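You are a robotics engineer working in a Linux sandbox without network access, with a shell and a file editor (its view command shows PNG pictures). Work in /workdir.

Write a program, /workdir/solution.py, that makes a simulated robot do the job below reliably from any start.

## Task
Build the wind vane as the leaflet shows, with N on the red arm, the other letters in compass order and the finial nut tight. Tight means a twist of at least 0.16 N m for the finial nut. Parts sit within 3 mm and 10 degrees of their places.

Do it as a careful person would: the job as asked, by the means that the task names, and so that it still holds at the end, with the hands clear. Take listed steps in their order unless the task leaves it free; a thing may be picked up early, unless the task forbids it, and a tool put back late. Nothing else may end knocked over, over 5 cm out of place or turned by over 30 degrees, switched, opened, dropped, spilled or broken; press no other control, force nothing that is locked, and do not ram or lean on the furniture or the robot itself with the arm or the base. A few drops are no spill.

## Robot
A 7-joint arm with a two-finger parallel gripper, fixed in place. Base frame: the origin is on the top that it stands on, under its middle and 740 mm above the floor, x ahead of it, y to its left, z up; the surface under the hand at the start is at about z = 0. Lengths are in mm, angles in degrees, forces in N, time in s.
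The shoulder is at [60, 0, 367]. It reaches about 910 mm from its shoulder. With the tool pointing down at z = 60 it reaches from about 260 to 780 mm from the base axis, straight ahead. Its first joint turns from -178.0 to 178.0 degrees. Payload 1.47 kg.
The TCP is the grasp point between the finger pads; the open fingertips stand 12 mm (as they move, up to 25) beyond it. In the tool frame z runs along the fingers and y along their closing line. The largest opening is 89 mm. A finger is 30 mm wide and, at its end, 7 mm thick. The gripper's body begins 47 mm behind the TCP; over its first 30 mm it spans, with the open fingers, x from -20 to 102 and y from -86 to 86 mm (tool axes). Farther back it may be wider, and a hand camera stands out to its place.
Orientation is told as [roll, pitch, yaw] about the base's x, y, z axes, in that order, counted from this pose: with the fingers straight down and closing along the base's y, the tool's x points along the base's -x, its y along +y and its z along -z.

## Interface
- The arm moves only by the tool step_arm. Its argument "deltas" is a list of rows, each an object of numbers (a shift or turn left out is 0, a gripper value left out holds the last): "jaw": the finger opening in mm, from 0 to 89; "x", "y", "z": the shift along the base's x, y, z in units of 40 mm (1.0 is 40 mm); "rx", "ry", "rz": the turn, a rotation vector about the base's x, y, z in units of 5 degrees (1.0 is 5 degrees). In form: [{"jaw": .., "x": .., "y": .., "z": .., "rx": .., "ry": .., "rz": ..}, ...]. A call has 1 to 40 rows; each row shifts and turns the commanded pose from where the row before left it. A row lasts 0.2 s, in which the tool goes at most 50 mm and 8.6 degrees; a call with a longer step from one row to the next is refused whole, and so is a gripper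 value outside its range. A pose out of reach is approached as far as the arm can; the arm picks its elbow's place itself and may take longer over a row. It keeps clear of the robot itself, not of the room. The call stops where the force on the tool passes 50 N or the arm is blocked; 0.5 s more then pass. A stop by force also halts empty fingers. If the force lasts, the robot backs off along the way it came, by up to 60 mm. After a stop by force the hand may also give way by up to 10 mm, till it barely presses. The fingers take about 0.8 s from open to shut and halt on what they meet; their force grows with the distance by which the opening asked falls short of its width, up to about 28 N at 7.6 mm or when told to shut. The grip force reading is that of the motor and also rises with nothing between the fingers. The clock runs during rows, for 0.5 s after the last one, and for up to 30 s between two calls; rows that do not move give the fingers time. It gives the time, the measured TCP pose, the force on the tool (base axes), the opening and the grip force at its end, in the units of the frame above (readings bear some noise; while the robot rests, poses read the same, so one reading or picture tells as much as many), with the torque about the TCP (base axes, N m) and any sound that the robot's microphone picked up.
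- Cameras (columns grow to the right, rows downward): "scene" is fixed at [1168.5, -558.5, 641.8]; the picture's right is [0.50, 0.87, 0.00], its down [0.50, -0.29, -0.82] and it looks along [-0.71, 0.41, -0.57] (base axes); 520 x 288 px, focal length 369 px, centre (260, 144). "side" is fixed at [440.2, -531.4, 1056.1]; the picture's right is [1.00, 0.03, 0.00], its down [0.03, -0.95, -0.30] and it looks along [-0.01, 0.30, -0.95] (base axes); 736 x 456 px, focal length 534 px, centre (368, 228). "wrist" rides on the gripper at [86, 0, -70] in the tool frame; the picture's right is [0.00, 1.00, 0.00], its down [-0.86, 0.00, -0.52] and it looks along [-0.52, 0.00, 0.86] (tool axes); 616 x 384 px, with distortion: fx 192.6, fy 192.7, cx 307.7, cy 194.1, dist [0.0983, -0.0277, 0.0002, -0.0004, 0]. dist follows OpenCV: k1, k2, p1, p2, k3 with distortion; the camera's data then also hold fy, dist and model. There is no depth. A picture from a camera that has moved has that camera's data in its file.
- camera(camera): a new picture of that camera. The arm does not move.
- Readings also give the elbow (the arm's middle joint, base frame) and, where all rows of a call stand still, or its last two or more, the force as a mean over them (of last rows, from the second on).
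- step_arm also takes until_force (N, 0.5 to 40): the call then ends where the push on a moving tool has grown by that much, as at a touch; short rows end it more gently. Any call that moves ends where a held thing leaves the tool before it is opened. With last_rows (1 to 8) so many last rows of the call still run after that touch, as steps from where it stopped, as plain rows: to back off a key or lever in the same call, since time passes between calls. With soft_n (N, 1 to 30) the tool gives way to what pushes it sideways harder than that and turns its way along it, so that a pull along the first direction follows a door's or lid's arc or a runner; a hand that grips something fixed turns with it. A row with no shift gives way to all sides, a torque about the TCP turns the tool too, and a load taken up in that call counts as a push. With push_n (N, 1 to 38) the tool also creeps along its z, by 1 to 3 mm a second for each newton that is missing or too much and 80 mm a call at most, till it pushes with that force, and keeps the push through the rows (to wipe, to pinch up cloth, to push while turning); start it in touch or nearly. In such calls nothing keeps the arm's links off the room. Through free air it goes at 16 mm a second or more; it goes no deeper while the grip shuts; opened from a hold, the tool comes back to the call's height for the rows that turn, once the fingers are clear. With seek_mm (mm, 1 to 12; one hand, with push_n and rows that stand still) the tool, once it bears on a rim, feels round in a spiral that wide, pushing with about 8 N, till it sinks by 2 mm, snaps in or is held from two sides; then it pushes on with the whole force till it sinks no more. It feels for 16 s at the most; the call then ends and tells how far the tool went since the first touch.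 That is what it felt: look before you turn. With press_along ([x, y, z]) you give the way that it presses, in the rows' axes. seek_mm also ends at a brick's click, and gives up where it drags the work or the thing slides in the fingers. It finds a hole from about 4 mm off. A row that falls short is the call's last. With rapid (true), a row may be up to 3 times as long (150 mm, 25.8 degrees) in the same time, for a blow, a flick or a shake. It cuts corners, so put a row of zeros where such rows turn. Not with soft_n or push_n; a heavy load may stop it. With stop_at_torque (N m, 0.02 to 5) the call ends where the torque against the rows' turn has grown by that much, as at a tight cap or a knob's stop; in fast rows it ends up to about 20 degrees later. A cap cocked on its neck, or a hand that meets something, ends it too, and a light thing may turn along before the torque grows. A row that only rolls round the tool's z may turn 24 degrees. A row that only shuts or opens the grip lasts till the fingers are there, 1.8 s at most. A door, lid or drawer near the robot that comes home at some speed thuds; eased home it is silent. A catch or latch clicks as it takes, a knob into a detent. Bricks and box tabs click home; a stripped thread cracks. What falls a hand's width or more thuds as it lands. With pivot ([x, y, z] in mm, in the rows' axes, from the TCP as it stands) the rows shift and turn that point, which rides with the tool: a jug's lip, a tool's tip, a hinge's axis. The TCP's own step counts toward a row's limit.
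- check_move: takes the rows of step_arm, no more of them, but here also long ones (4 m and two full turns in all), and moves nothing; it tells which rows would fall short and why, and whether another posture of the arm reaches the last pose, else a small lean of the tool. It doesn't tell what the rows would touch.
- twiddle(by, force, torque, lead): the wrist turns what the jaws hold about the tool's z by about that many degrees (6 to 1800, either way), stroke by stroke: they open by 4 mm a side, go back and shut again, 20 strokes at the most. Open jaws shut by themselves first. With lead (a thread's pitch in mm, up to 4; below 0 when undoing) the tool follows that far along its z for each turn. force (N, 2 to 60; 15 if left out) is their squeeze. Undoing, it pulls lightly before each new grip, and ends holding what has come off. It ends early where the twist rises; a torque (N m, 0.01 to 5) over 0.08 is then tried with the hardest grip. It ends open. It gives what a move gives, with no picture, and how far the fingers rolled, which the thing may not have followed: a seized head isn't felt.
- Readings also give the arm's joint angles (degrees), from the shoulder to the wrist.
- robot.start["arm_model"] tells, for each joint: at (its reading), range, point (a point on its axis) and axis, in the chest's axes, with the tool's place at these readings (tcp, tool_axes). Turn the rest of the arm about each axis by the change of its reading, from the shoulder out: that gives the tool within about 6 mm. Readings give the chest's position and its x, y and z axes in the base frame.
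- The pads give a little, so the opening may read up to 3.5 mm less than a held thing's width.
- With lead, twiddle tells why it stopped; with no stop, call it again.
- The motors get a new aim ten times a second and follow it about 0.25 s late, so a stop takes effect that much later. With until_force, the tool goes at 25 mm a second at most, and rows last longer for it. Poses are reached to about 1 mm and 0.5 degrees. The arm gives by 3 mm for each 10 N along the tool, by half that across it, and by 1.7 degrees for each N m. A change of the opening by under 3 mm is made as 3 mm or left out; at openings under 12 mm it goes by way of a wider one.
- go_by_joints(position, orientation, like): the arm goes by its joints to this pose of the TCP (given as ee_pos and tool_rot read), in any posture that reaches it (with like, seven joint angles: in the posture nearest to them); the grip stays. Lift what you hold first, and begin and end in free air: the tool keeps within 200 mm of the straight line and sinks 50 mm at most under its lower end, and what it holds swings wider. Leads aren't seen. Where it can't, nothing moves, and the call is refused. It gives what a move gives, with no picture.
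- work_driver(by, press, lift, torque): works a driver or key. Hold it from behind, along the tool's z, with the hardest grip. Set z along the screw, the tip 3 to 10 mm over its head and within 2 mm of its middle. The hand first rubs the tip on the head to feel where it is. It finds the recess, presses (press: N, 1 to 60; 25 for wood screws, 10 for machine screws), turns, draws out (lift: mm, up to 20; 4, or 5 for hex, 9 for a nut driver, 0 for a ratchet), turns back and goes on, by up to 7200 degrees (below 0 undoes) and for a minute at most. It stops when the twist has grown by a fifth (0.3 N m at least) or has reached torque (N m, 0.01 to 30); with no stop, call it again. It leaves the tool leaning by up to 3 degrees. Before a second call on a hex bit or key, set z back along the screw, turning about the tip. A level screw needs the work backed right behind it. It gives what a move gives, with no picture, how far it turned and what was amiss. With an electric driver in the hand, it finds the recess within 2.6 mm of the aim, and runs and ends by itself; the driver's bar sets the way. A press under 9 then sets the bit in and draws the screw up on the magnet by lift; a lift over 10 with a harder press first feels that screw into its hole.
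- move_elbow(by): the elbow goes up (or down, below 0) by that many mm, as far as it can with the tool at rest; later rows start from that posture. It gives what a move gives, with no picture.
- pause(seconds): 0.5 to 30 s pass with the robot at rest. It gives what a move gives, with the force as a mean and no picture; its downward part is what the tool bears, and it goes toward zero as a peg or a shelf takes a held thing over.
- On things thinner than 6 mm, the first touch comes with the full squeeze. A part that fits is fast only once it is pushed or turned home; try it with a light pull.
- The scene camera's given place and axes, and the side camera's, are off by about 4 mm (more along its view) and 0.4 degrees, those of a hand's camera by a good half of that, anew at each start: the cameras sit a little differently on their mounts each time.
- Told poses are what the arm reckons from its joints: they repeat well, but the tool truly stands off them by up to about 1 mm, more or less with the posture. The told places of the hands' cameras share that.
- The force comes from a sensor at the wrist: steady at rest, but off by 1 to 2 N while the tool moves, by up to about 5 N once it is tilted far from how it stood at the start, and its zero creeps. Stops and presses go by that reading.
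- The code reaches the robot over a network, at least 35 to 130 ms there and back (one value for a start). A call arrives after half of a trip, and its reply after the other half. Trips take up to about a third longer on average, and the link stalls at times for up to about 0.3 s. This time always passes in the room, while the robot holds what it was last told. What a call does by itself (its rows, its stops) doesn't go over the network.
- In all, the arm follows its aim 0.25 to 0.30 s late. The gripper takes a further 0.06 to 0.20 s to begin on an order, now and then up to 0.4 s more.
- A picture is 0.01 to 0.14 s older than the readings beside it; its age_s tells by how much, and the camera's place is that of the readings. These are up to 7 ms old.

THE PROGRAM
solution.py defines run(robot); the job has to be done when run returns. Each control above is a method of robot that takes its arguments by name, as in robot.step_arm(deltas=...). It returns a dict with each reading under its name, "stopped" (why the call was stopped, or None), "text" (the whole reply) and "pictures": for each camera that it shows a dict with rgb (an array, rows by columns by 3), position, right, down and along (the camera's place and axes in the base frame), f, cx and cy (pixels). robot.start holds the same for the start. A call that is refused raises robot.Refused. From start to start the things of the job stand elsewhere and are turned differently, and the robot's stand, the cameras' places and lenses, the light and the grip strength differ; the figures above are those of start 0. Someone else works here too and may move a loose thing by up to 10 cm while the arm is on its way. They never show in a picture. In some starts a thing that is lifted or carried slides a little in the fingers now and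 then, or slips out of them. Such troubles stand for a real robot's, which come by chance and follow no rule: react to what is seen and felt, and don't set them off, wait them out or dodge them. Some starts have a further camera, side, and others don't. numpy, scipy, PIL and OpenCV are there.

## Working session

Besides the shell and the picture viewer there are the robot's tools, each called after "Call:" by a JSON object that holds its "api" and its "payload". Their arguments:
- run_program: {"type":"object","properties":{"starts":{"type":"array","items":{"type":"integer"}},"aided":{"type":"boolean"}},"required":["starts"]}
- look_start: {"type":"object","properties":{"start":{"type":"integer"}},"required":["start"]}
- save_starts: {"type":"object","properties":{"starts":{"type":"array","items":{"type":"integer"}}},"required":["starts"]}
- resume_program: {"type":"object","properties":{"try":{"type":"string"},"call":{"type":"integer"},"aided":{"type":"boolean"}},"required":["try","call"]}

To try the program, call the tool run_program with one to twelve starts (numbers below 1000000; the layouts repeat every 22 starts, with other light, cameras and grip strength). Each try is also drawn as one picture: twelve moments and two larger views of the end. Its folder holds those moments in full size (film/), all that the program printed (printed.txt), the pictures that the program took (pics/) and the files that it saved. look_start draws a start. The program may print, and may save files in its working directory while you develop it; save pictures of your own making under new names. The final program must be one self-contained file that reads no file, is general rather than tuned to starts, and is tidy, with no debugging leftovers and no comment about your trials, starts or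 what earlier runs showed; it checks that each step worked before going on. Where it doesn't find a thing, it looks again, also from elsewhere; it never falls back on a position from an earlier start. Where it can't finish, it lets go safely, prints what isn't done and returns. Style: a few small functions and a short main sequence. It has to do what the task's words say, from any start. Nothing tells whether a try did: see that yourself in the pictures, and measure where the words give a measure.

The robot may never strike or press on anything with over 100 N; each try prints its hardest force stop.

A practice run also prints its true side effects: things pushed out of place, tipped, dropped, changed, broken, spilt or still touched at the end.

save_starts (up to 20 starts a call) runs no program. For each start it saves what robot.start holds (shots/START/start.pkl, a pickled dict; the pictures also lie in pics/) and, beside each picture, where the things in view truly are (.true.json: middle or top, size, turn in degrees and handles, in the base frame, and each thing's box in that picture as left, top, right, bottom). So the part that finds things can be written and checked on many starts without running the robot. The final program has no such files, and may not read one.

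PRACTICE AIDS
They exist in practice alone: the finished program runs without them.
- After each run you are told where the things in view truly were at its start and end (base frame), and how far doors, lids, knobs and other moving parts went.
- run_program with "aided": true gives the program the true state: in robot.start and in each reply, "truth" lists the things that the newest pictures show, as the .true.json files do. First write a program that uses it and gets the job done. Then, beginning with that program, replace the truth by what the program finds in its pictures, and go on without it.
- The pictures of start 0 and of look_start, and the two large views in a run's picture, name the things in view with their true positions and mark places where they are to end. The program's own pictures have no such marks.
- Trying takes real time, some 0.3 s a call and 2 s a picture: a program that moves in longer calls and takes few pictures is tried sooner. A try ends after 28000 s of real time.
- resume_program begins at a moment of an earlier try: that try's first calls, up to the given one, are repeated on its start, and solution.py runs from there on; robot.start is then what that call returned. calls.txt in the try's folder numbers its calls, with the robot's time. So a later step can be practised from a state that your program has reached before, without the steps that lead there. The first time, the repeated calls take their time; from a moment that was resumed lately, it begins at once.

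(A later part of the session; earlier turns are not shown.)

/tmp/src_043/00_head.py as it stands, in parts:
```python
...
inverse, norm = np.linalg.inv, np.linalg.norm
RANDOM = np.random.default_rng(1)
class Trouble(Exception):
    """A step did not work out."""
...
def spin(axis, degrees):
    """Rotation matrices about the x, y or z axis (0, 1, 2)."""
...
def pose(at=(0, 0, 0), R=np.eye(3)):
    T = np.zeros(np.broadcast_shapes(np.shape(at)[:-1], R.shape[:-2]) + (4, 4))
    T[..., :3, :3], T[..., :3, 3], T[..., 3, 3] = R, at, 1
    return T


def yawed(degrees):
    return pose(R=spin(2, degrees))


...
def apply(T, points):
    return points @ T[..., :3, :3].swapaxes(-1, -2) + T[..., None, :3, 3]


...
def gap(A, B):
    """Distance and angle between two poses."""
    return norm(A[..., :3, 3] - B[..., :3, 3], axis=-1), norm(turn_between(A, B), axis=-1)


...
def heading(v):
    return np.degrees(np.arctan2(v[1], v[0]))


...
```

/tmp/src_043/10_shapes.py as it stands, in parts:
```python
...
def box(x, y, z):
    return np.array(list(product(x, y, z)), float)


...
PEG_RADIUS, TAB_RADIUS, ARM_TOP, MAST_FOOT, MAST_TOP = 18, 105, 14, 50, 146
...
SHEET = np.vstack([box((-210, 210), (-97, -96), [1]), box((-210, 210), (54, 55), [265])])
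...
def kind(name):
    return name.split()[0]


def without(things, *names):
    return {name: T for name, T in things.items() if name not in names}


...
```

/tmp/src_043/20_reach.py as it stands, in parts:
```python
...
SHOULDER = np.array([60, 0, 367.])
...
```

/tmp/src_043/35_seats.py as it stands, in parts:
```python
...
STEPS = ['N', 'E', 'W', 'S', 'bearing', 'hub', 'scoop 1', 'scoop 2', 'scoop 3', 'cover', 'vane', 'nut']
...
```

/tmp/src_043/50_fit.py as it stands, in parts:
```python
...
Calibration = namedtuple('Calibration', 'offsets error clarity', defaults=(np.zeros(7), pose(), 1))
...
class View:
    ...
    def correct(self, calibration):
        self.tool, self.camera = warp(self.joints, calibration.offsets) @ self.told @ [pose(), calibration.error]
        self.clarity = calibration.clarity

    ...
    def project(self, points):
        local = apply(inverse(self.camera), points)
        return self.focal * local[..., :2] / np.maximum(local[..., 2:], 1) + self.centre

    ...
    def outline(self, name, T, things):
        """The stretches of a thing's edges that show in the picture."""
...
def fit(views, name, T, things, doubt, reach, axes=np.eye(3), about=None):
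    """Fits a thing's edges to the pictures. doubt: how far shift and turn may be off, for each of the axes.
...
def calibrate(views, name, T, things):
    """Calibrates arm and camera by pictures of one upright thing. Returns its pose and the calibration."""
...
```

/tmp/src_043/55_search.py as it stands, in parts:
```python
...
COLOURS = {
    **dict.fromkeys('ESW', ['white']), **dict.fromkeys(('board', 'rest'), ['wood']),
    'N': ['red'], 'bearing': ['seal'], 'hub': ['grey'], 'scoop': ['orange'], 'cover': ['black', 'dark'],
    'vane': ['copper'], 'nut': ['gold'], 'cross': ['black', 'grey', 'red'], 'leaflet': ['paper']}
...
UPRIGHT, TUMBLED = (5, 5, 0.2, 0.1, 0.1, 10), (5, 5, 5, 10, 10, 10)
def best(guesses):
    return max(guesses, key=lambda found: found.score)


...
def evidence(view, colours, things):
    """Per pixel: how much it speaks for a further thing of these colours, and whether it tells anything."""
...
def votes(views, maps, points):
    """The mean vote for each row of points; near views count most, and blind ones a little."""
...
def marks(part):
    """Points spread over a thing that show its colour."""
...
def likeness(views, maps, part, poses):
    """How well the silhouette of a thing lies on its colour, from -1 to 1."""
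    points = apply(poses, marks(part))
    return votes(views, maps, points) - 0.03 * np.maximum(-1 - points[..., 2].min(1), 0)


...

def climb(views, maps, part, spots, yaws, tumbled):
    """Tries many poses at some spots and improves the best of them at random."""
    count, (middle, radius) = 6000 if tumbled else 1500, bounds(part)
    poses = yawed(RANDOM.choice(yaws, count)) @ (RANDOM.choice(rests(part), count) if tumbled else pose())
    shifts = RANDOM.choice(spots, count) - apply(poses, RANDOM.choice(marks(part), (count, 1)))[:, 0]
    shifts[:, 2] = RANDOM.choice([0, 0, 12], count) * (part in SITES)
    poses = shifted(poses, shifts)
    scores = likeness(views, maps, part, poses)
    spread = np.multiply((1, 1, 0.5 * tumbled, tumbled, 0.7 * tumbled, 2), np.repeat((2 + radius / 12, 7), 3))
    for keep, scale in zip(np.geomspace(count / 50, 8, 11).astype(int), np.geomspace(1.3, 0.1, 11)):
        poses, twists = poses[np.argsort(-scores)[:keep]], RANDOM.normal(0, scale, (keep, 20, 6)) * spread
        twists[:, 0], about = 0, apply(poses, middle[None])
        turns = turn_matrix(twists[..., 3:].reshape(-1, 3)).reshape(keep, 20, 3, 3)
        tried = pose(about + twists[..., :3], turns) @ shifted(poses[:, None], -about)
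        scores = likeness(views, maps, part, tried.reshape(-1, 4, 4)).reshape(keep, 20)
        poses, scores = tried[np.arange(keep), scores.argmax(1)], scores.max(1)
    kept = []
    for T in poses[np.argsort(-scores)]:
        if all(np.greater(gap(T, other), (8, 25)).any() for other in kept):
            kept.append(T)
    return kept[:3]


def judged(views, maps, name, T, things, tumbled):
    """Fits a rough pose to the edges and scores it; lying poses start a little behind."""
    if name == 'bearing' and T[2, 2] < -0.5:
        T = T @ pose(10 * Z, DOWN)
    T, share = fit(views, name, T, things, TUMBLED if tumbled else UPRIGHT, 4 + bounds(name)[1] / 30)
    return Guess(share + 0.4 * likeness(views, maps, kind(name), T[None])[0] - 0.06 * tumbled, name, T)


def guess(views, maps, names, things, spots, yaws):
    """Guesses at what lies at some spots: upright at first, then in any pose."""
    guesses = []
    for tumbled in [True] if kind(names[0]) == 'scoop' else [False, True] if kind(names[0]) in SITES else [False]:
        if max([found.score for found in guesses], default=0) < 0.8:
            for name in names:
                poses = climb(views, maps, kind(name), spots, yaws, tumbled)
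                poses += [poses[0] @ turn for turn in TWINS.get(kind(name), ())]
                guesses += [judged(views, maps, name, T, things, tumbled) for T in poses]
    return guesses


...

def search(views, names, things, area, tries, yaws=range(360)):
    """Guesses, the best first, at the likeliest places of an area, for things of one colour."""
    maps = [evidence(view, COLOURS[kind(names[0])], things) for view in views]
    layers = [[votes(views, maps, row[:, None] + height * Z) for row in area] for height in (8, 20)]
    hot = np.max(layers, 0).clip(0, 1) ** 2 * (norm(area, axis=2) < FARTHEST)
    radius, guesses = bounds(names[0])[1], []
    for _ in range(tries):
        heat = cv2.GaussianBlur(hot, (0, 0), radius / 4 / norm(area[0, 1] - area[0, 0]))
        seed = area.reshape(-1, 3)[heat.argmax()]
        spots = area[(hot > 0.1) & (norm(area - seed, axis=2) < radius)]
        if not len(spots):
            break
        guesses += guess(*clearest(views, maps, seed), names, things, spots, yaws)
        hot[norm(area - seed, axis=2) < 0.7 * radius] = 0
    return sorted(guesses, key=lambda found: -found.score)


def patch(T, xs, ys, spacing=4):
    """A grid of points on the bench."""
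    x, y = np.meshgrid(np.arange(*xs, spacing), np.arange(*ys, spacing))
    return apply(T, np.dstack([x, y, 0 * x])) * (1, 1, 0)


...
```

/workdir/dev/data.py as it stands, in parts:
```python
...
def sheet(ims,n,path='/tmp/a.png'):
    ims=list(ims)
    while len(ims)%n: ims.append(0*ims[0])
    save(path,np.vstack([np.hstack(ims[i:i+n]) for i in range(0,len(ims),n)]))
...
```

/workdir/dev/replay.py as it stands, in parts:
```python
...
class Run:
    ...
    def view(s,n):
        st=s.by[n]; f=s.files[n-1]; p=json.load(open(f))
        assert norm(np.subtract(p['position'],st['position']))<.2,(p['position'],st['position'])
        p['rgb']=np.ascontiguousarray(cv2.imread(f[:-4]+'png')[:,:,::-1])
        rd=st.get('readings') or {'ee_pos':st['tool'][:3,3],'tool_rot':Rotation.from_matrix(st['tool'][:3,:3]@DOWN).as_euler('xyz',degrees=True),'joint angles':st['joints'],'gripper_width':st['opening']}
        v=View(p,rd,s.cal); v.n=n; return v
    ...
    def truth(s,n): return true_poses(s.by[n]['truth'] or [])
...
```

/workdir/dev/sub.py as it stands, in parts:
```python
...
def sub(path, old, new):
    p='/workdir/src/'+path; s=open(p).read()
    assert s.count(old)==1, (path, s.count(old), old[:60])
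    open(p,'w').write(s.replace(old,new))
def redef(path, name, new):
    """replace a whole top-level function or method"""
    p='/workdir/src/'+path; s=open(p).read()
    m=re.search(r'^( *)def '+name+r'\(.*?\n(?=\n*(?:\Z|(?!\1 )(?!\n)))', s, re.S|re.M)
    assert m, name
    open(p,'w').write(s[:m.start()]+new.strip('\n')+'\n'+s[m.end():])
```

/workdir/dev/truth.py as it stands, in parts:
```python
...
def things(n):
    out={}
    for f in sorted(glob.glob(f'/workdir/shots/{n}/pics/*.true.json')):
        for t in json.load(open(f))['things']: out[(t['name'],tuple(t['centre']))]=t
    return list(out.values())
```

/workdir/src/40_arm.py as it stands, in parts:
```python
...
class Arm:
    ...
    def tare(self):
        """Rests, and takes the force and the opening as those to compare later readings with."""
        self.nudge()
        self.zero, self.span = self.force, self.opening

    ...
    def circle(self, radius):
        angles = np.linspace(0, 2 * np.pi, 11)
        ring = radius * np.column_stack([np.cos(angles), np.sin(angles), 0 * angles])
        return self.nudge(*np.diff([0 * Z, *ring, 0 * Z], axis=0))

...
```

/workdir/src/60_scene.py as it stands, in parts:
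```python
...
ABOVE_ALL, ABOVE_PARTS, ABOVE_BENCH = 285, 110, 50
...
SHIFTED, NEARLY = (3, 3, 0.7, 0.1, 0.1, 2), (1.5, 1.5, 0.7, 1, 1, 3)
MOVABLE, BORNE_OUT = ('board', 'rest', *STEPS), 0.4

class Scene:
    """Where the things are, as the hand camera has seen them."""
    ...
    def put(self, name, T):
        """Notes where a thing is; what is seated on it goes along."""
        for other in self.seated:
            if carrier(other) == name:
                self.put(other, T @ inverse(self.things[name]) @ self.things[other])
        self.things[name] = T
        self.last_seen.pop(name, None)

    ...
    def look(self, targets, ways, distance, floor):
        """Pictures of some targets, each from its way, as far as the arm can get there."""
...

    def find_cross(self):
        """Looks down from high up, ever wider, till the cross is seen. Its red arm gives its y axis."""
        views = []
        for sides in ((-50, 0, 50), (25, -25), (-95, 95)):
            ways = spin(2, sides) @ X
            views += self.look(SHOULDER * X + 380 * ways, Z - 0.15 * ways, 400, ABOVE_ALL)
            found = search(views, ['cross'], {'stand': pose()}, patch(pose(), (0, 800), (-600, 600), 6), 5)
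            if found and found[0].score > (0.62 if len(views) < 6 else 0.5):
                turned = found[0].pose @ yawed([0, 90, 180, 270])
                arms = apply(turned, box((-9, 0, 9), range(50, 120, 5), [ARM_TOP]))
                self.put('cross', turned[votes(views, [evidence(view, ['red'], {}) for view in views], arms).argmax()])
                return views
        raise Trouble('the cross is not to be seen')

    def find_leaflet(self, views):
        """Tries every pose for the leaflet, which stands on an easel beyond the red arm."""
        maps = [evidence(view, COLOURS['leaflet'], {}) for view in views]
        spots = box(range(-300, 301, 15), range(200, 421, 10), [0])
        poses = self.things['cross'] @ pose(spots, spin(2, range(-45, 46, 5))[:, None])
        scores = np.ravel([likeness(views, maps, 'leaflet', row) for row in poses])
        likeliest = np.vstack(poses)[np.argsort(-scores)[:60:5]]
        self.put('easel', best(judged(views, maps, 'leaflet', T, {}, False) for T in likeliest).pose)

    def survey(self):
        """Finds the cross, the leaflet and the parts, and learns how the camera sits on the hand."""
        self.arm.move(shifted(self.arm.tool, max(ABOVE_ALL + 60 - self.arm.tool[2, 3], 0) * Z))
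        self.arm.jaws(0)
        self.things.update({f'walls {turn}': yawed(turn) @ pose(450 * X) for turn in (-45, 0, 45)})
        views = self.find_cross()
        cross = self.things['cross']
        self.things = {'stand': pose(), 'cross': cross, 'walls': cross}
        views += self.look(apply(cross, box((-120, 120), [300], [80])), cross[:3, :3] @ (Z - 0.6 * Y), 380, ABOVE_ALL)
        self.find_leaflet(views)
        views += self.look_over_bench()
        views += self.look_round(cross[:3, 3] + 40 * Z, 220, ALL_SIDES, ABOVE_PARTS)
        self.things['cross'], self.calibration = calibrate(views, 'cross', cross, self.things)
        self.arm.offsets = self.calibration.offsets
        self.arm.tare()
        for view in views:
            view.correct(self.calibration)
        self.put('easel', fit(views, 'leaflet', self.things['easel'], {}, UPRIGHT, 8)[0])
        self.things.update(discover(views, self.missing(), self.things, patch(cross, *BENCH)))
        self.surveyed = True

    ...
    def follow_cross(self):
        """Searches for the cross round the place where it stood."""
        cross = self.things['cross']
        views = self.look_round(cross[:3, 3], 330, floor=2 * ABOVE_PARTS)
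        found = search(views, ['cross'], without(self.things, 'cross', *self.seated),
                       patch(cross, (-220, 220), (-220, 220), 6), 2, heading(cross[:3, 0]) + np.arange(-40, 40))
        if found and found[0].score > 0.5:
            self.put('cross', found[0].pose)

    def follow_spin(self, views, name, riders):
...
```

View /tmp/a.png

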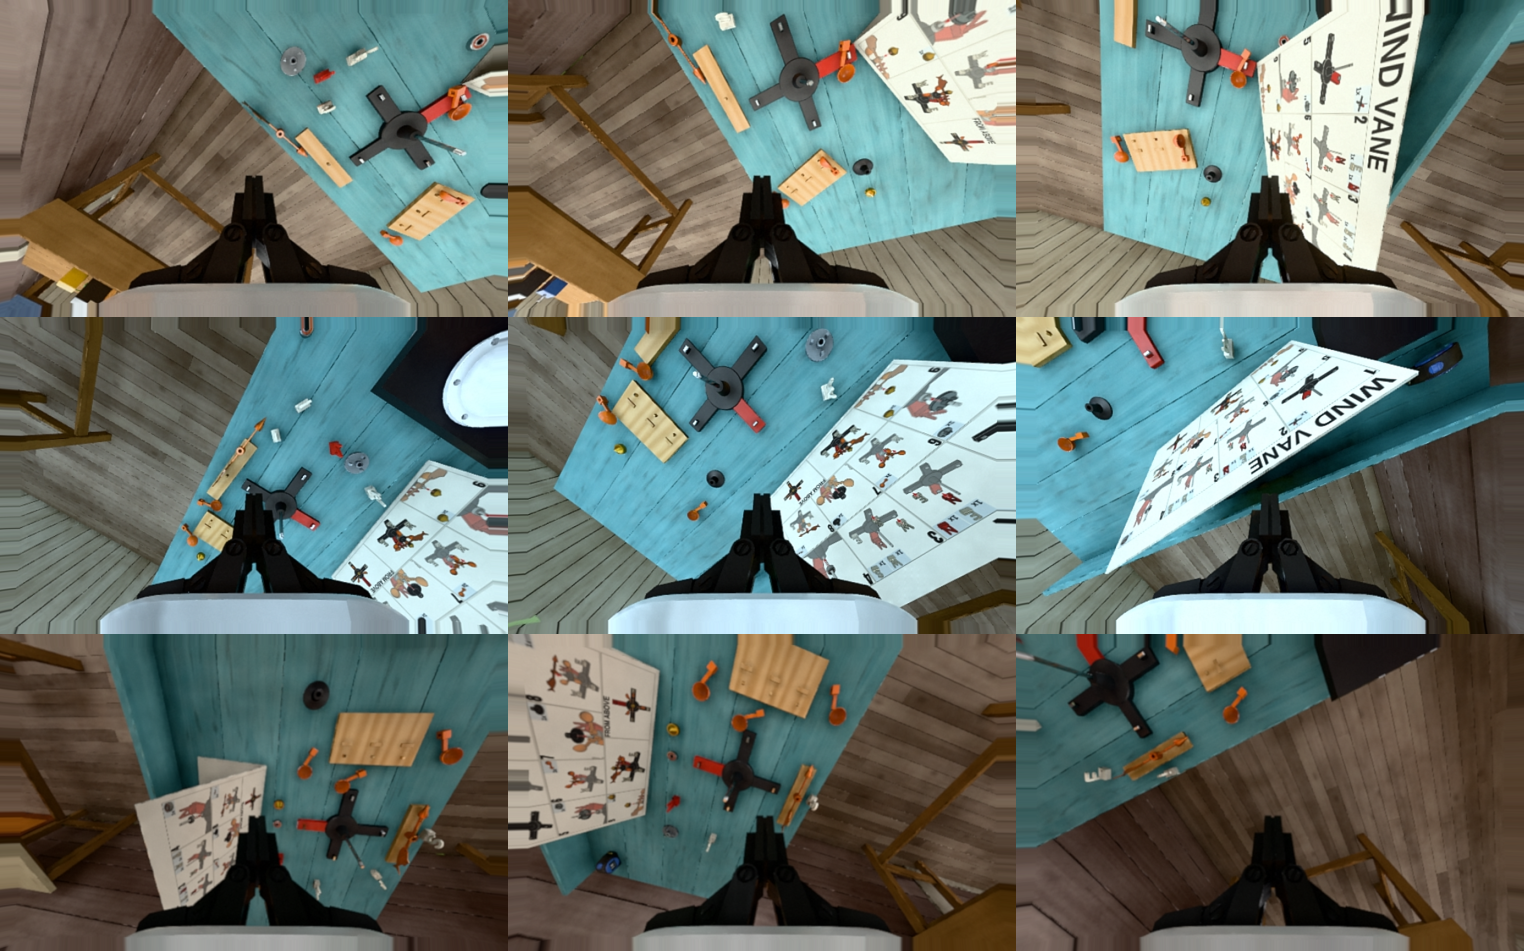

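```bash
cd /workdir; cat > /tmp/cr.py <<'E'
exec(open('/workdir/dev/replay.py').read())
dirs=sorted(glob.glob('/workdir/runs/04[0-4]_*'))[int(sys.argv[1])::2]
for d in dirs:
    name=os.path.basename(d); R=Run(name); R.cal=Calibration()
    T=next(R.truth(n)['cross'] for n in range(1,20) if 'cross' in R.truth(n))
    V=[R.view(n) for n in (1,2,3)]; t=time.time(); things={'stand':pose()}
    maps=[evidence(v,COLOURS['cross'],things) for v in V]
    spots=box(range(150,801,12),range(-600,601,12),[0]); poses=pose(spots,spin(2,range(0,90,9))[:,None])
    s=np.array([likeness(V,maps,'cross',row) for row in poses]); c=(s-np.roll(s,5,0)).ravel(); s=s.ravel(); P=np.vstack(poses)
    far=norm(P[:,:3,3]-T[:3,3],axis=1)>40
    out=[]
    for sc in (c,c+s/2):
        i=np.where(far,-9,sc).argmax(); j=np.where(far,sc,-9).argmax(); out.append('true %.2f false %.2f'%(sc[i],sc[j]))
    g,h=[judged(V,maps,'cross',P[k],things,False) for k in (i,j)]
    print(name[4:],*out,'judged %.2f (%.0f) false %.2f'%(g.score,gap(g.pose,T)[0],h.score),'%.0fs'%(time.time()-t),T[:2,3].round(),flush=True)
E
(OMP_NUM_THREADS=1 python /tmp/cr.py 0 > /tmp/o0 & OMP_NUM_THREADS=1 python /tmp/cr.py 1 > /tmp/o1; wait); cat /tmp/o0 /tmp/o1 | sort -k3 -n | cut -c1-120
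```

```text
start158 true 0.55 false 0.46 true 0.73 false 0.51 judged 0.75 (1) false 0.26 1s [484. 293.]
start136 true 0.57 false 0.48 true 0.76 false 0.69 judged 0.59 (0) false 0.41 1s [484. 293.]
start114 true 0.60 false 0.43 true 0.82 false 0.53 judged 0.83 (1) false 0.30 1s [484. 293.]
start157 true 0.60 false 0.49 true 0.77 false 0.54 judged 0.53 (2) false 0.18 1s [ 550. -135.]
start170 true 0.60 false 0.48 true 0.87 false 0.51 judged 0.66 (3) false 0.23 1s [470. 166.]
start113 true 0.62 false 0.45 true 0.81 false 0.65 judged 0.73 (1) false 0.28 1s [ 550. -135.]
start143 true 0.62 false 0.47 true 0.91 false 0.54 judged 0.72 (2) false 0.21 1s [364.  60.]
start151 true 0.63 false 0.53 true 0.83 false 0.63 judged 0.81 (1) false 0.35 1s [ 550. -135.]
start153 true 0.63 false 0.46 true 0.94 false 0.57 judged 0.81 (2) false 0.28 1s [470. 166.]
start112 true 0.66 false 0.47 true 0.93 false 0.62 judged 0.74 (2) false 0.35 1s [ 506. -201.]
start111 true 0.67 false 0.52 true 0.91 false 0.69 judged 0.70 (2) false 0.27 1s [ 450. -135.]
start116 true 0.67 false 0.50 true 0.95 false 0.73 judged 0.74 (5) false 0.43 1s [ 343. -223.]
start155 true 0.67 false 0.54 true 0.96 false 0.61 judged 0.82 (3) false 0.33 1s [ 450. -135.]
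start172 true 0.67 false 0.63 true 0.92 false 0.60 judged 0.68 (4) false 0.19 1s [435. 202.]
start135 true 0.68 false 0.49 true 0.93 false 0.57 judged 0.71 (2) false 0.29 1s [ 550. -135.]
start123 true 0.69 false 0.44 true 0.96 false 0.44 judged 0.74 (2) false 0.15 1s [550. 165.]
start128 true 0.69 false 0.61 true 0.95 false 0.65 judged 0.72 (5) false 0.20 1s [435. 202.]
start163 true 0.69 false 0.50 true 0.95 false 0.58 judged 0.70 (2) false 0.34 1s [550. -35.]
start109 true 0.70 false 0.47 true 1.02 false 0.55 judged 0.79 (2) false 0.37 1s [470. 166.]
start133 true 0.70 false 0.47 true 0.96 false 0.62 judged 0.88 (4) false 0.31 1s [ 450. -135.]
start160 true 0.70 false 0.62 true 1.01 false 0.68 judged 0.70 (3) false 0.38 1s [ 343. -223.]
start168 true 0.70 false 0.48 true 0.94 false 0.67 judged 0.66 (5) false 0.45 1s [550. -35.]
start152 true 0.71 false 0.50 true 1.03 false 0.63 judged 0.72 (3) false 0.34 1s [ 450. -135.]
start161 true 0.71 false 0.48 true 1.04 false 0.69 judged 0.81 (2) false 0.42 1s [470. 166.]
start120 true 0.72 false 0.59 true 1.04 false 0.60 judged 0.80 (1) false 0.08 1s [435. 131.]
start154 true 0.72 false 0.54 true 0.96 false 0.67 judged 0.87 (4) false 0.25 1s [ 450. -115.]
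start104 true 0.73 false 0.47 true 1.07 false 0.46 judged 0.88 (2) false 0.17 1s [470. 166.]
start115 true 0.73 false 0.43 true 1.04 false 0.64 judged 0.78 (4) false 0.35 1s [ 350. -215.]
start132 true 0.73 false 0.49 true 1.01 false 0.50 judged 0.60 (6) false 0.21 1s [ 450. -115.]
start118 true 0.74 false 0.55 true 1.03 false 0.62 judged 0.75 (1) false 0.14 1s [435. 202.]
start129 true 0.74 false 0.55 true 1.03 false 0.65 judged 0.70 (3) false 0.31 1s [ 550. -135.]
start167 true 0.74 false 0.44 true 1.03 false 0.51 judged 0.82 (2) false 0.20 1s [550. 165.]
start121 true 0.75 false 0.49 true 1.08 false 0.50 judged 0.87 (1) false 0.22 1s [364.  60.]
start122 true 0.75 false 0.45 true 1.05 false 0.59 judged 0.66 (2) false 0.37 1s [ 550. -135.]
start130 true 0.75 false 0.46 true 1.04 false 0.66 judged 0.76 (6) false 0.30 1s [ 450. -135.]
start165 true 0.75 false 0.56 true 1.07 false 0.83 judged 0.87 (3) false 0.46 1s [364.  60.]
start166 true 0.75 false 0.44 true 1.05 false 0.67 judged 0.63 (4) false 0.35 1s [ 550. -135.]
start169 true 0.75 false 0.47 true 1.07 false 0.60 judged 0.71 (3) false 0.23 1s [550. -35.]
start162 true 0.76 false 0.51 true 1.05 false 0.58 judged 0.81 (2) false 0.25 1s [435. 202.]
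start164 true 0.76 false 0.66 true 1.09 false 0.76 judged 0.81 (3) false 0.19 1s [435. 131.]
start119 true 0.77 false 0.47 true 1.10 false 0.59 judged 0.60 (4) false 0.25 1s [550. -35.]
start124 true 0.77 false 0.50 true 1.09 false 0.61 judged 0.71 (2) false 0.33 1s [550. -35.]
start134 true 0.77 false 0.45 true 1.05 false 0.54 judged 0.74 (3) false 0.28 1s [ 506. -201.]
start107 true 0.78 false 0.47 true 1.09 false 0.60 judged 0.64 (3) false 0.35 1s [ 550. -135.]
start108 true 0.78 false 0.47 true 1.12 false 0.58 judged 0.81 (4) false 0.28 1s [ 450. -135.]
start110 true 0.78 false 0.50 true 1.07 false 0.61 judged 0.90 (1) false 0.33 1s [ 450. -115.]
start127 true 0.78 false 0.47 true 1.09 false 0.58 judged 0.89 (4) false 0.42 1s [399. 166.]
start150 true 0.79 false 0.44 true 1.09 false 0.66 judged 0.89 (1) false 0.36 1s [435. 202.]
start156 true 0.79 false 0.49 true 1.07 false 0.60 judged 0.74 (2) false 0.22 1s [ 506. -201.]
start159 true 0.79 false 0.41 true 1.14 false 0.56 judged 0.85 (0) false 0.27 1s [ 350. -215.]
start159 true 0.79 false 0.42 true 1.13 false 0.57 judged 0.86 (0) false 0.28 1s [ 350. -215.]
start105 true 0.83 false 0.49 true 1.15 false 0.55 judged 0.80 (1) false 0.28 1s [399. 166.]
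start171 true 0.83 false 0.52 true 1.17 false 0.57 judged 0.75 (4) false 0.31 1s [399. 166.]
start106 true 0.84 false 0.45 true 1.17 false 0.61 judged 0.58 (3) false 0.25 1s [435. 202.]
start125 true 0.84 false 0.48 true 1.15 false 0.60 judged 0.73 (2) false 0.29 1s [550. -35.]
start126 true 0.85 false 0.50 true 1.18 false 0.43 judged 0.70 (2) false 0.09 1s [470. 166.]
start131 true 0.88 false 0.57 true 1.27 false 0.60 judged 0.84 (2) false 0.17 1s [470. 166.]
start141 true 0.88 false 0.46 true 1.19 false 0.65 judged 0.81 (1) false 0.34 1s [550. -35.]
start117 true 0.89 false 0.49 true 1.24 false 0.46 judged 0.68 (2) false 0.16 1s [470. 166.]
start146 true 0.91 false 0.47 true 1.23 false 0.53 judged 0.70 (3) false 0.26 1s [550. -35.]
```

```bash
cd /workdir; cat > /tmp/cr.py <<'E'
exec(open('/workdir/dev/replay.py').read())
dirs=sorted(glob.glob('/workdir/runs/04[0-4]_*'))[int(sys.argv[1])::2]
res=[]
for d in dirs:
    name=os.path.basename(d); R=Run(name); R.cal=Calibration()
    T=next(R.truth(n)['cross'] for n in range(1,20) if 'cross' in R.truth(n))
    V=[R.view(n) for n in (1,2,3)]; t=time.time(); things={'stand':pose()}
    spots=box(range(150,801,10),range(-600,601,10),[0]); poses=pose(spots,spin(2,range(0,360,9))[:,None]); P=np.vstack(poses)
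    arm=box((-6,6),range(50,120,12),[ARM_TOP]); pts=apply(poses,arm)
    def sweep(c):
        maps=[evidence(v,c,things) for v in V]; return np.array([votes(V,maps,row) for row in pts])
    a,r=sweep(COLOURS['cross']),sweep(['red'])
    arms=sum(np.roll(a,k,0) for k in (0,10,20,30))/4; between_=np.roll(arms,5,0)
    far=norm(P[:,:3,3]-T[:3,3],axis=1)>40
    row=[]
    for sc in ((arms-between_)/2,(arms-between_)/2+r/4,(2*arms-between_)/3+r/4,(arms-between_)/2+r/2):
        sc=sc.ravel(); i=np.where(far,-9,sc).argmax(); j=np.where(far,sc,-9).argmax(); row+=[sc[i],sc[j],gap(P[i],T)[1]]
    maps=[evidence(v,COLOURS['cross'],things) for v in V]
    g,h=[judged(V,maps,'cross',P[k],things,False) for k in (i,j)]
    print(name[9:],*np.round(row+[g.score,h.score,gap(g.pose,T)[0],time.time()-t],2),flush=True)
E
(OMP_NUM_THREADS=1 python /tmp/cr.py 0 > /tmp/o0 & OMP_NUM_THREADS=1 python /tmp/cr.py 1 > /tmp/o1; wait); cat /tmp/o0 /tmp/o1 > /tmp/o; python -c "
import numpy as np
np.set_printoptions(precision=2,suppress=True,linewidth=200)
A=np.loadtxt('/tmp/o')
for k in range(4):
    t,f,a=A[:,1+3*k:4+3*k].T; print(k,'true',np.sort(t)[:4],np.median(t),'false',np.sort(f)[-4:],'margin',np.sort(t-f)[:4],A[np.argsort(t-f)[:4],0],'angle',np.sort(a)[-3:])
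print(np.sort(A[:,13])[:6],np.sort(A[:,14])[-6:],A[:,15].max(),A[:,16].max())
"
```

```text
0 true [0.65 0.67 0.68 0.73] 0.87 false [0.52 0.52 0.52 0.55] margin [0.19 0.21 0.25 0.27] [114. 158. 136. 157.] angle [180. 180. 180.]
1 true [0.78 0.8  0.81 0.95] 1.105 false [0.65 0.65 0.75 0.77] margin [0.21 0.23 0.24 0.35] [114. 136. 158. 157.] angle [0. 0. 0.]
2 true [0.81 0.82 0.83 0.95] 1.105 false [0.61 0.67 0.67 0.68] margin [0.29 0.3  0.31 0.4 ] [114. 136. 158. 130.] angle [0. 0. 0.]
3 true [0.91 0.94 0.94 1.15] 1.33 false [0.85 0.87 0.98 1.02] margin [0.19 0.21 0.22 0.35] [114. 158. 136. 116.] angle [0. 0. 0.]
[0.55 0.58 0.61 0.61 0.61 0.64] [0.16 0.17 0.19 0.22 0.22 0.31] 6.16 1.81
```

```bash
cd /workdir; cat > /tmp/e.py <<'E'
exec(open('/workdir/dev/sub.py').read())
sub('55_search.py','''def patch(T, xs, ys, spacing=4):''','''def guess_cross(views, things, area):
    """Tries every pose in an area for the cross: four arms with bare bench between them, the one along y red."""
    poses = pose(area.reshape(-1, 3), spin(2, range(0, 360, 9))[:, None])
    line = box((-6, 6), range(50, 120, 12), [ARM_TOP])
    maps = [[evidence(view, colours, things) for view in views] for colours in (COLOURS['cross'], ['red'])]
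    arm, red = [np.array([votes(views, images, apply(row, line)) for row in poses]) for images in maps]
    arms = sum(np.roll(arm, turn, 0) for turn in (0, 10, 20, 30))
    scores = (2 * arms - np.roll(arms, 5, 0) + 3 * red) / 12
    found = judged(views, maps[0], 'cross', np.vstack(poses)[scores.argmax()], things, False)
    return found._replace(score=(found.score + scores.max()) / 2)


def patch(T, xs, ys, spacing=4):''')
E
python /tmp/e.py; cat dev/leaf.py; grep -l follow_cross runs/0[34]*/log.txt; grep -h -A3 follow_cross runs/04*/log.txt | grep -v '^--' | cut -c1-170 | head -30
```

```text
exec(open('/workdir/dev/replay.py').read())
for name in sys.argv[1:]:
    R=Run(name); first=[x for x in R.states if not x['n']][0]; N=max(x['n'] for x in R.states if x['n'] and x['clock']<=first['clock'])
    tr={}
    for n in sorted(R.by)[:N][::-1]: tr.update(R.truth(n))
    views=[R.view(n) for n in range(1,N+1)]; th={k:T for k,T in R.by[N]['things'].items() if k!='easel'}; cross=th['cross']; out=[]
    S=Scene.__new__(Scene); S.things=dict(th); S.seated=[]; S.last_seen={}
    for v in views: v.correct(Calibration())
    t=time.time(); S.find_leaflet(views[:N-12]); t=time.time()-t
    for v in views: v.correct(R.cal)
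    T,s=fit(views,'leaflet',S.things['easel'],{},UPRIGHT,8)
    print(name,'%s > %.2f %s %.0fs'%(np.round(gap(S.things['easel'],tr['leaflet']),1),s,np.round(gap(T,tr['leaflet']),1),t),flush=True)
runs/034_start61/log.txt
runs/041_start125/log.txt
  397     follow_cross
  414      -> look views[46, 47, 48] 1s
  414      -> search cross 0.79 err[-0.2 -0.4 -0.4][ 0. -0.  0.] cross 0.79 err[-0.2 -0.4 -0.4][ 0. -0.  0.] 0s
  414     fit S [44, 45] share 0.62 moved [ 0.2  0.3 -0.7] [0.  0.4 0.3] err[-0.  -0.1 -1.5][0. 0. 0.]
```

```bash
cd /workdir; cat > /tmp/v.py <<'E'
exec(open('/workdir/dev/replay.py').read())
R=Run('043_start154'); ims=[]
E=[x for x in R.states if 'board' in x['things']][0]['things']['easel']
for n in (1,2,3,4,5,6):
    v=R.view(n); im=v.rgb.copy(); m=evidence(v,['paper'],{})[...,0]>0; im[m]=im[m]*(1,1,.4)
    for p in v.project(apply(E,v.outline('leaflet',E,{})[:,0])): cv2.circle(im,tuple((p*16).astype(int).tolist()),40,(255,0,255),-1,cv2.LINE_AA,4)
    ims.append(cv2.resize(im,None,fx=.55,fy=.55,interpolation=cv2.INTER_AREA))
sheet(ims,3)
print(E[:3,3],heading(E[:3,0]),[ (R.truth(n)['leaflet'][:3,3],heading(R.truth(n)['leaflet'][:3,0])) for n in (3,) ])
E
OMP_NUM_THREADS=1 python /tmp/v.py; grep -m3 leaflet runs/043_start154/log.txt
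```

```text
[357.05 239.42  -1.49] 12.453723078295333 [(array([355., 225.,   0.]), np.float64(9.0))]
   60   fit leaflet [1, 2, 3, 4, 5, 6, 7, 8, 9, 10, 11, 12, 13, 14, 15, 16] share 0.30 moved [-3.3 -6.3 -0.2] [ 0.1 -0.  -1.5] err[ 2.6 14.4 -1.5][ 0. -0.  3.]
```

View /tmp/a.png

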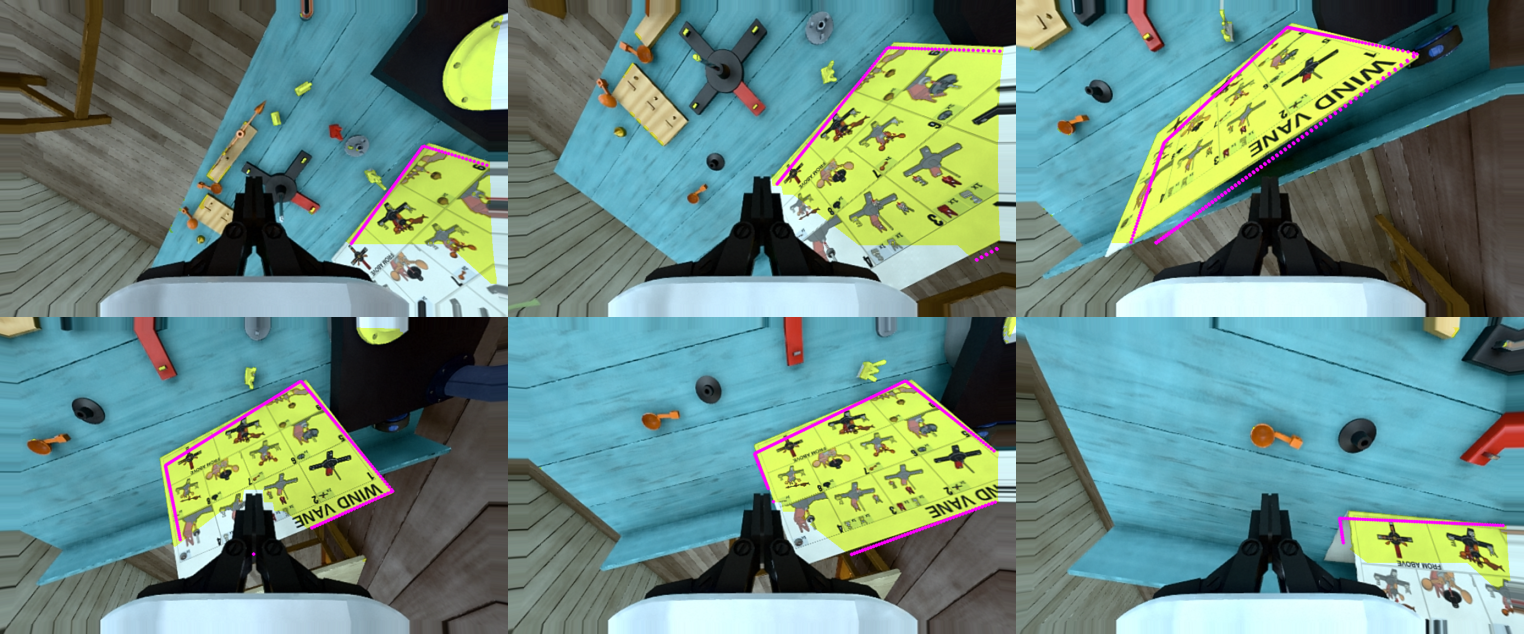

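```bash
cd /workdir; cat > /tmp/e.py <<'E'
exec(open('/workdir/dev/sub.py').read())
redef('60_scene.py','find_cross','''    def find_cross(self):
        """Looks down from high up, ever wider, till the cross is plainly seen."""
        views = []
        for sides in ((-50, 0, 50), (25, -25), (-95, 95)):
            ways = spin(2, sides) @ X
            views += self.look(SHOULDER * X + 380 * ways, Z - 0.15 * ways, 400, ABOVE_ALL)
            found = guess_cross(views, {'stand': pose()}, patch(pose(), (100, 800), (-600, 600), 10))
            if found.score > PLAIN:
                self.put('cross', found.pose)
                return views
        raise Trouble('the cross is not to be seen')
''')
redef('60_scene.py','find_leaflet','''    def find_leaflet(self, views):
        """Tries every pose for the leaflet, which stands on an easel beyond the red arm."""
        maps = [evidence(view, COLOURS['leaflet'], {}) for view in views]
        spots = box(range(-300, 301, 15), range(200, 421, 10), [0])
        poses = self.things['cross'] @ pose(spots, spin(2, range(-45, 46, 5))[:, None])
        inside, outside = marks('leaflet'), 1.1 * marks('leaflet') - 0.1 * SHEET.mean(0)
        scores = [votes(views, maps, apply(row, inside)) - votes(views, maps, apply(row, outside)) for row in poses]
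        likeliest = np.vstack(poses)[np.argsort(-np.ravel(scores))[:24:2]]
        return best(judged(views, maps, 'leaflet', T, {}, False) for T in likeliest)
''')
sub('60_scene.py',"MOVABLE, BORNE_OUT = ('board', 'rest', *STEPS), 0.4","MOVABLE, BORNE_OUT, PLAIN = ('board', 'rest', *STEPS), 0.4, 0.65")
E
python /tmp/e.py; cat > dev/leaf.py <<'E'
# survey benchmark: cross and leaflet from the first (uncalibrated) views.  usage: leaf.py 0|1 [gamma]
exec(open('/workdir/dev/replay.py').read())
for d in sorted(glob.glob('/workdir/runs/04[0-9]_*'))[int(sys.argv[1])::2]:
    name=os.path.basename(d)
    if name=='044_start165': continue
    R=Run(name); first=[x for x in R.states if not x['n']][0]; N=max(x['n'] for x in R.states if x['n'] and x['clock']<=first['clock'])
    tr={}
    for n in sorted(R.by)[:N][::-1]: tr.update(R.truth(n))
    views=[R.view(n) for n in range(1,N+1)]; out=[]
    if len(sys.argv)>2:
        for v in views: v.rgb=np.uint8(np.clip(255*(v.rgb/255)**float(sys.argv[2])*float(sys.argv[3]),0,255))
    for v in views: v.correct(Calibration())
    c=guess_cross(views[:3],{'stand':pose()},patch(pose(),(100,800),(-600,600),10))
    S=Scene.__new__(Scene); S.things={'cross':c.pose}; S.seated=[]; S.last_seen={}
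    t=time.time(); g=S.find_leaflet(views[:N-12]); t=time.time()-t
    for v in views: v.correct(R.cal)
    T,s=fit(views,'leaflet',g.pose,{},UPRIGHT,8)
    print(name[9:],*np.round([c.score,gap(c.pose,tr['cross'])[0],g.score,*gap(g.pose,tr['leaflet']),s,*gap(T,tr['leaflet']),t],2),flush=True)
E
cat > dev/leaf.sh <<'E'
cd /workdir; (OMP_NUM_THREADS=1 python dev/leaf.py 0 $@ > /tmp/o0 & OMP_NUM_THREADS=1 python dev/leaf.py 1 $@ > /tmp/o1; wait); cat /tmp/o0 /tmp/o1 > /tmp/o; python -c "
import numpy as np
A=np.loadtxt('/tmp/o')
for k,l in enumerate('cross_score cross_err leaf_score leaf_err leaf_ang share err ang time'.split(),1):
    o=np.argsort(A[:,k]); o=o if 'score' in l or l=='share' else o[::-1]; print(l,'median',np.median(A[:,k]),'worst',*['%d:%.2f'%(A[i,0],A[i,k]) for i in o[:6]])
"
E
chmod +x dev/leaf.sh; dev/leaf.sh
```

```text
cross_score median 0.92 worst 136:0.72 157:0.77 158:0.80 114:0.83 170:0.83 128:0.83
cross_err median 2.24 worst 130:6.16 132:5.98 168:5.08 116:4.68 128:4.63 172:4.38
leaf_score median 0.98 worst 119:0.77 171:0.78 115:0.84 127:0.84 163:0.89 112:0.89
leaf_err median 2.96 worst 119:12.10 127:10.77 130:9.99 164:9.56 132:6.02 133:5.58
leaf_ang median 0.53 worst 124:1.21 166:1.16 168:0.92 129:0.92 159:0.91 159:0.84
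share median 0.69 worst 159:0.54 154:0.54 159:0.57 150:0.59 133:0.59 162:0.59
err median 2.84 worst 119:6.87 127:6.18 156:4.77 132:4.59 168:4.56 163:4.22
ang median 0.52 worst 114:1.13 117:0.99 158:0.98 124:0.93 168:0.92 146:0.92
time median 1.24 worst 119:2.29 157:2.27 136:1.93 106:1.83 123:1.43 167:1.42
```

```bash
cd /workdir; echo gain1.4; dev/leaf.sh 1 1.4; echo gamma.8; dev/leaf.sh 0.8 1.05
```

```text
gain1.4
cross_score median 0.94 worst 136:0.74 157:0.78 153:0.79 161:0.79 158:0.82 170:0.84
cross_err median 2.24 worst 130:6.15 132:5.89 168:5.07 116:4.68 128:4.64 172:4.37
leaf_score median 0.98 worst 127:0.33 172:0.70 119:0.72 126:0.75 153:0.79 171:0.80
leaf_err median 2.91 worst 172:13.60 130:10.00 127:9.28 120:8.49 132:6.00 109:5.65
leaf_ang median 0.57 worst 164:1.59 127:1.35 166:1.25 124:1.21 163:1.08 126:1.07
share median 0.7 worst 159:0.56 159:0.56 151:0.57 154:0.57 171:0.58 150:0.59
err median 2.77 worst 156:5.17 132:4.60 168:4.43 127:4.29 113:4.12 157:3.99
ang median 0.48 worst 114:1.07 158:1.04 105:0.98 124:0.96 117:0.96 146:0.94
time median 1.25 worst 119:2.30 157:2.23 136:1.94 106:1.82 123:1.47 167:1.44
gamma.8
cross_score median 0.91 worst 153:0.70 136:0.71 161:0.71 157:0.73 158:0.80 123:0.81
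cross_err median 2.22 worst 130:6.16 132:5.98 168:5.00 116:4.65 128:4.59 172:4.42
leaf_score median 0.96 worst 119:0.69 171:0.79 127:0.81 115:0.83 112:0.88 163:0.89
leaf_err median 2.97 worst 127:10.53 130:9.92 164:9.45 152:6.26 132:5.97 109:5.50
leaf_ang median 0.51 worst 124:1.25 166:1.14 168:0.98 129:0.95 127:0.89 105:0.79
share median 0.7 worst 154:0.54 159:0.55 159:0.55 150:0.59 151:0.59 162:0.60
err median 2.69 worst 127:6.46 156:4.88 132:4.46 168:4.37 113:4.10 151:4.00
ang median 0.49 worst 114:1.12 158:0.96 117:0.96 124:0.94 168:0.91 146:0.91
time median 1.24 worst 119:2.33 157:2.16 136:1.97 106:1.70 123:1.48 114:1.45
```

```bash
cd /workdir; cat > /tmp/e.py <<'E'
exec(open('/workdir/dev/sub.py').read())
sub('60_scene.py',"""        return best(judged(views, maps, 'leaflet', T, {}, False) for T in likeliest)
""","""        found = best(judged(views, maps, 'leaflet', T, {}, False) for T in likeliest)
        if found.score < 0.5:
            raise Trouble('the leaflet is not to be seen')
        self.put('easel', found.pose)
""")
sub('60_scene.py',"""        self.things['cross'], self.calibration = calibrate(views, 'cross', cross, self.things)
        self.arm.offsets = self.calibration.offsets
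        self.arm.tare()
        for view in views:
            view.correct(self.calibration)
""","""        self.things['cross'], calibration = calibrate(views, 'cross', cross, self.things)
        if calibration.clarity < 0.5:
            raise Trouble('the pictures of the cross do not agree')
        self.calibration, self.arm.offsets = calibration, calibration.offsets
        self.arm.tare()
""")
sub('60_scene.py',"""        found = search(views, ['cross'], without(self.things, 'cross', *self.seated),
                       patch(cross, (-220, 220), (-220, 220), 6), 2, heading(cross[:3, 0]) + np.arange(-40, 40))
        if found and found[0].score > 0.5:
            self.put('cross', found[0].pose)
""","""        found = guess_cross(views, without(self.things, 'cross', *self.seated), patch(cross, *[(-160, 160)] * 2, 8))
        if found.score > PLAIN:
            self.put('cross', found.pose)
""")
sub('55_search.py',"def climb(views, maps, part, spots, yaws, tumbled):","def climb(views, maps, part, spots, tumbled):")
sub('55_search.py',"yawed(RANDOM.choice(yaws, count))","yawed(RANDOM.uniform(0, 360, count))")
sub('55_search.py',"def guess(views, maps, names, things, spots, yaws):","def guess(views, maps, names, things, spots):")
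sub('55_search.py',"climb(views, maps, kind(name), spots, yaws, tumbled)","climb(views, maps, kind(name), spots, tumbled)")
sub('55_search.py',"def search(views, names, things, area, tries, yaws=range(360)):","def search(views, names, things, area, tries):")
sub('55_search.py',"names, things, spots, yaws)\n        hot","names, things, spots)\n        hot")
E
python /tmp/e.py; grep -n yaws src/*.py; sed -i 's/g=S.find_leaflet(views\[:N-12\]);/S.find_leaflet(views[:N-12]); g=Guess(1,0,S.things["easel"]);/' dev/leaf.py
for d in runs/04[0-4]_*; do [ $d = runs/044_start165 ] && continue; grep -h STOP $d/log.txt | grep -v -i 'twist\|torque\|grown\|left the tool\|slipped' | sed "s#^#${d:5} #" ; done | cut -c1-260 | head -30
```

```text
040_start110  1052     STOP stopped in row 3: the force on the tool changed by as much as was asked; the commanded pose now lies on the row's line, as far along as the tool got [ 426.5 -183.8   99.8] [0.1 0.8 1.7] 34.9
042_start129   769    STOP stopped in row 5: the force on the tool changed by as much as was asked; the commanded pose now lies on the row's line, as far along as the tool got [ 207.7 -206.5   31.3] [0.4 0.2 1.7] 26.1
042_start129   797    STOP stopped in row 5: the force on the tool changed by as much as was asked; the commanded pose now lies on the row's line, as far along as the tool got [ 208.3 -205.3   31.2] [0.4 0.4 1.5] 26.1
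042_start129   828    STOP stopped in row 5: the force on the tool passed its limit at 50 N (the readings are from after the stop); the commanded pose is now the measured one [ 208.6 -205.9   30.5] [ 0.7 -0.4  1.6] 26.1
042_start129   857    STOP stopped in row 6: the force on the tool changed by as much as was asked; the commanded pose now lies on the row's line, as far along as the tool got [ 208.5 -205.7   30.8] [0.8 0.5 1. ] 26.1
042_start129   886    STOP stopped in row 5: the force on the tool changed by as much as was asked; the commanded pose now lies on the row's line, as far along as the tool got [ 209.1 -206.    30.3] [0.9 0.3 1. ] 26.1
042_start129   914    STOP stopped in row 5: the force on the tool changed by as much as was asked; the commanded pose now lies on the row's line, as far along as the tool got [ 208.9 -206.9   30.5] [0.5 0.2 0.9] 26.1
042_start131  1354    STOP stopped in row 6: the force on the tool changed by as much as was asked; the commanded pose now lies on the row's line, as far along as the tool got [354.5 -56.   32.8] [ 0.  -0.3 -0.1] 47.2
042_start131  1378    STOP stopped in row 6: the force on the tool changed by as much as was asked; the commanded pose now lies on the row's line, as far along as the tool got [353.3 -56.   33.1] [-0.2 -0.1 -0.2] 47.2
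043_start151   833    STOP stopped in row 9: the force on the tool changed by as much as was asked; the commanded pose now lies on the row's line, as far along as the tool got [ 208.8 -206.6   30.7] [-0.4 -0.8  1.2] 26.0
043_start152   871    STOP stopped in row 9: the force on the tool changed by as much as was asked; the commanded pose now lies on the row's line, as far along as the tool got [244.4  29.5  34.9] [0.8 0.3 2.6] 47.1
043_start152   905    STOP stopped in row 8: the force on the tool changed by as much as was asked; the commanded pose now lies on the row's line, as far along as the tool got [245.9  19.7  37.2] [ 2.1 -0.2  3.1] 47.1
043_start157  1033    STOP stopped in row 9: the force on the tool changed by as much as was asked; the commanded pose now lies on the row's line, as far along as the tool got [ 437.8 -285.4   32.2] [-0.6 -0.5  1.1] 48.0
043_start160  1229     STOP stopped in row 2: the force on the tool changed by as much as was asked; the commanded pose now lies on the row's line, as far along as the tool got [ 275.8 -249.5  101.2] [ 0.6 -0.1  0.5] 35.6
044_start166   803    STOP stopped in row 1: the force on the tool passed its limit at 50 N (the readings are from after the stop); the commanded pose is now the measured one [ 218.2 -236.7   32.9] [-1.2 -0.5  0.9] 39.2
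044_start168  1075     STOP stopped in row 3: the force on the tool changed by as much as was asked; the commanded pose now lies on the row's line, as far along as the tool got [594.7 -90.9  97. ] [-0.9  0.4  0.1] 35.5
044_start168  1435     STOP stopped in row 5: the force on the tool changed by as much as was asked; the commanded pose now lies on the row's line, as far along as the tool got [565.6  34.3 103.4] [ 1.5 -0.2  0.9] 35.5
044_start170  1012   STOP stopped in row 2: the force on the tool changed by as much as was asked; the commanded pose now lies on the row's line, as far along as the tool got [727.6 411.4  39. ] [ 0.1 -0.3  2.6] 24.7
044_start170  1126    STOP stopped in row 9: the force on the tool changed by as much as was asked; the commanded pose now lies on the row's line, as far along as the tool got [ 302.1 -149.9   38.8] [0.6 0.9 1. ] 47.5
```

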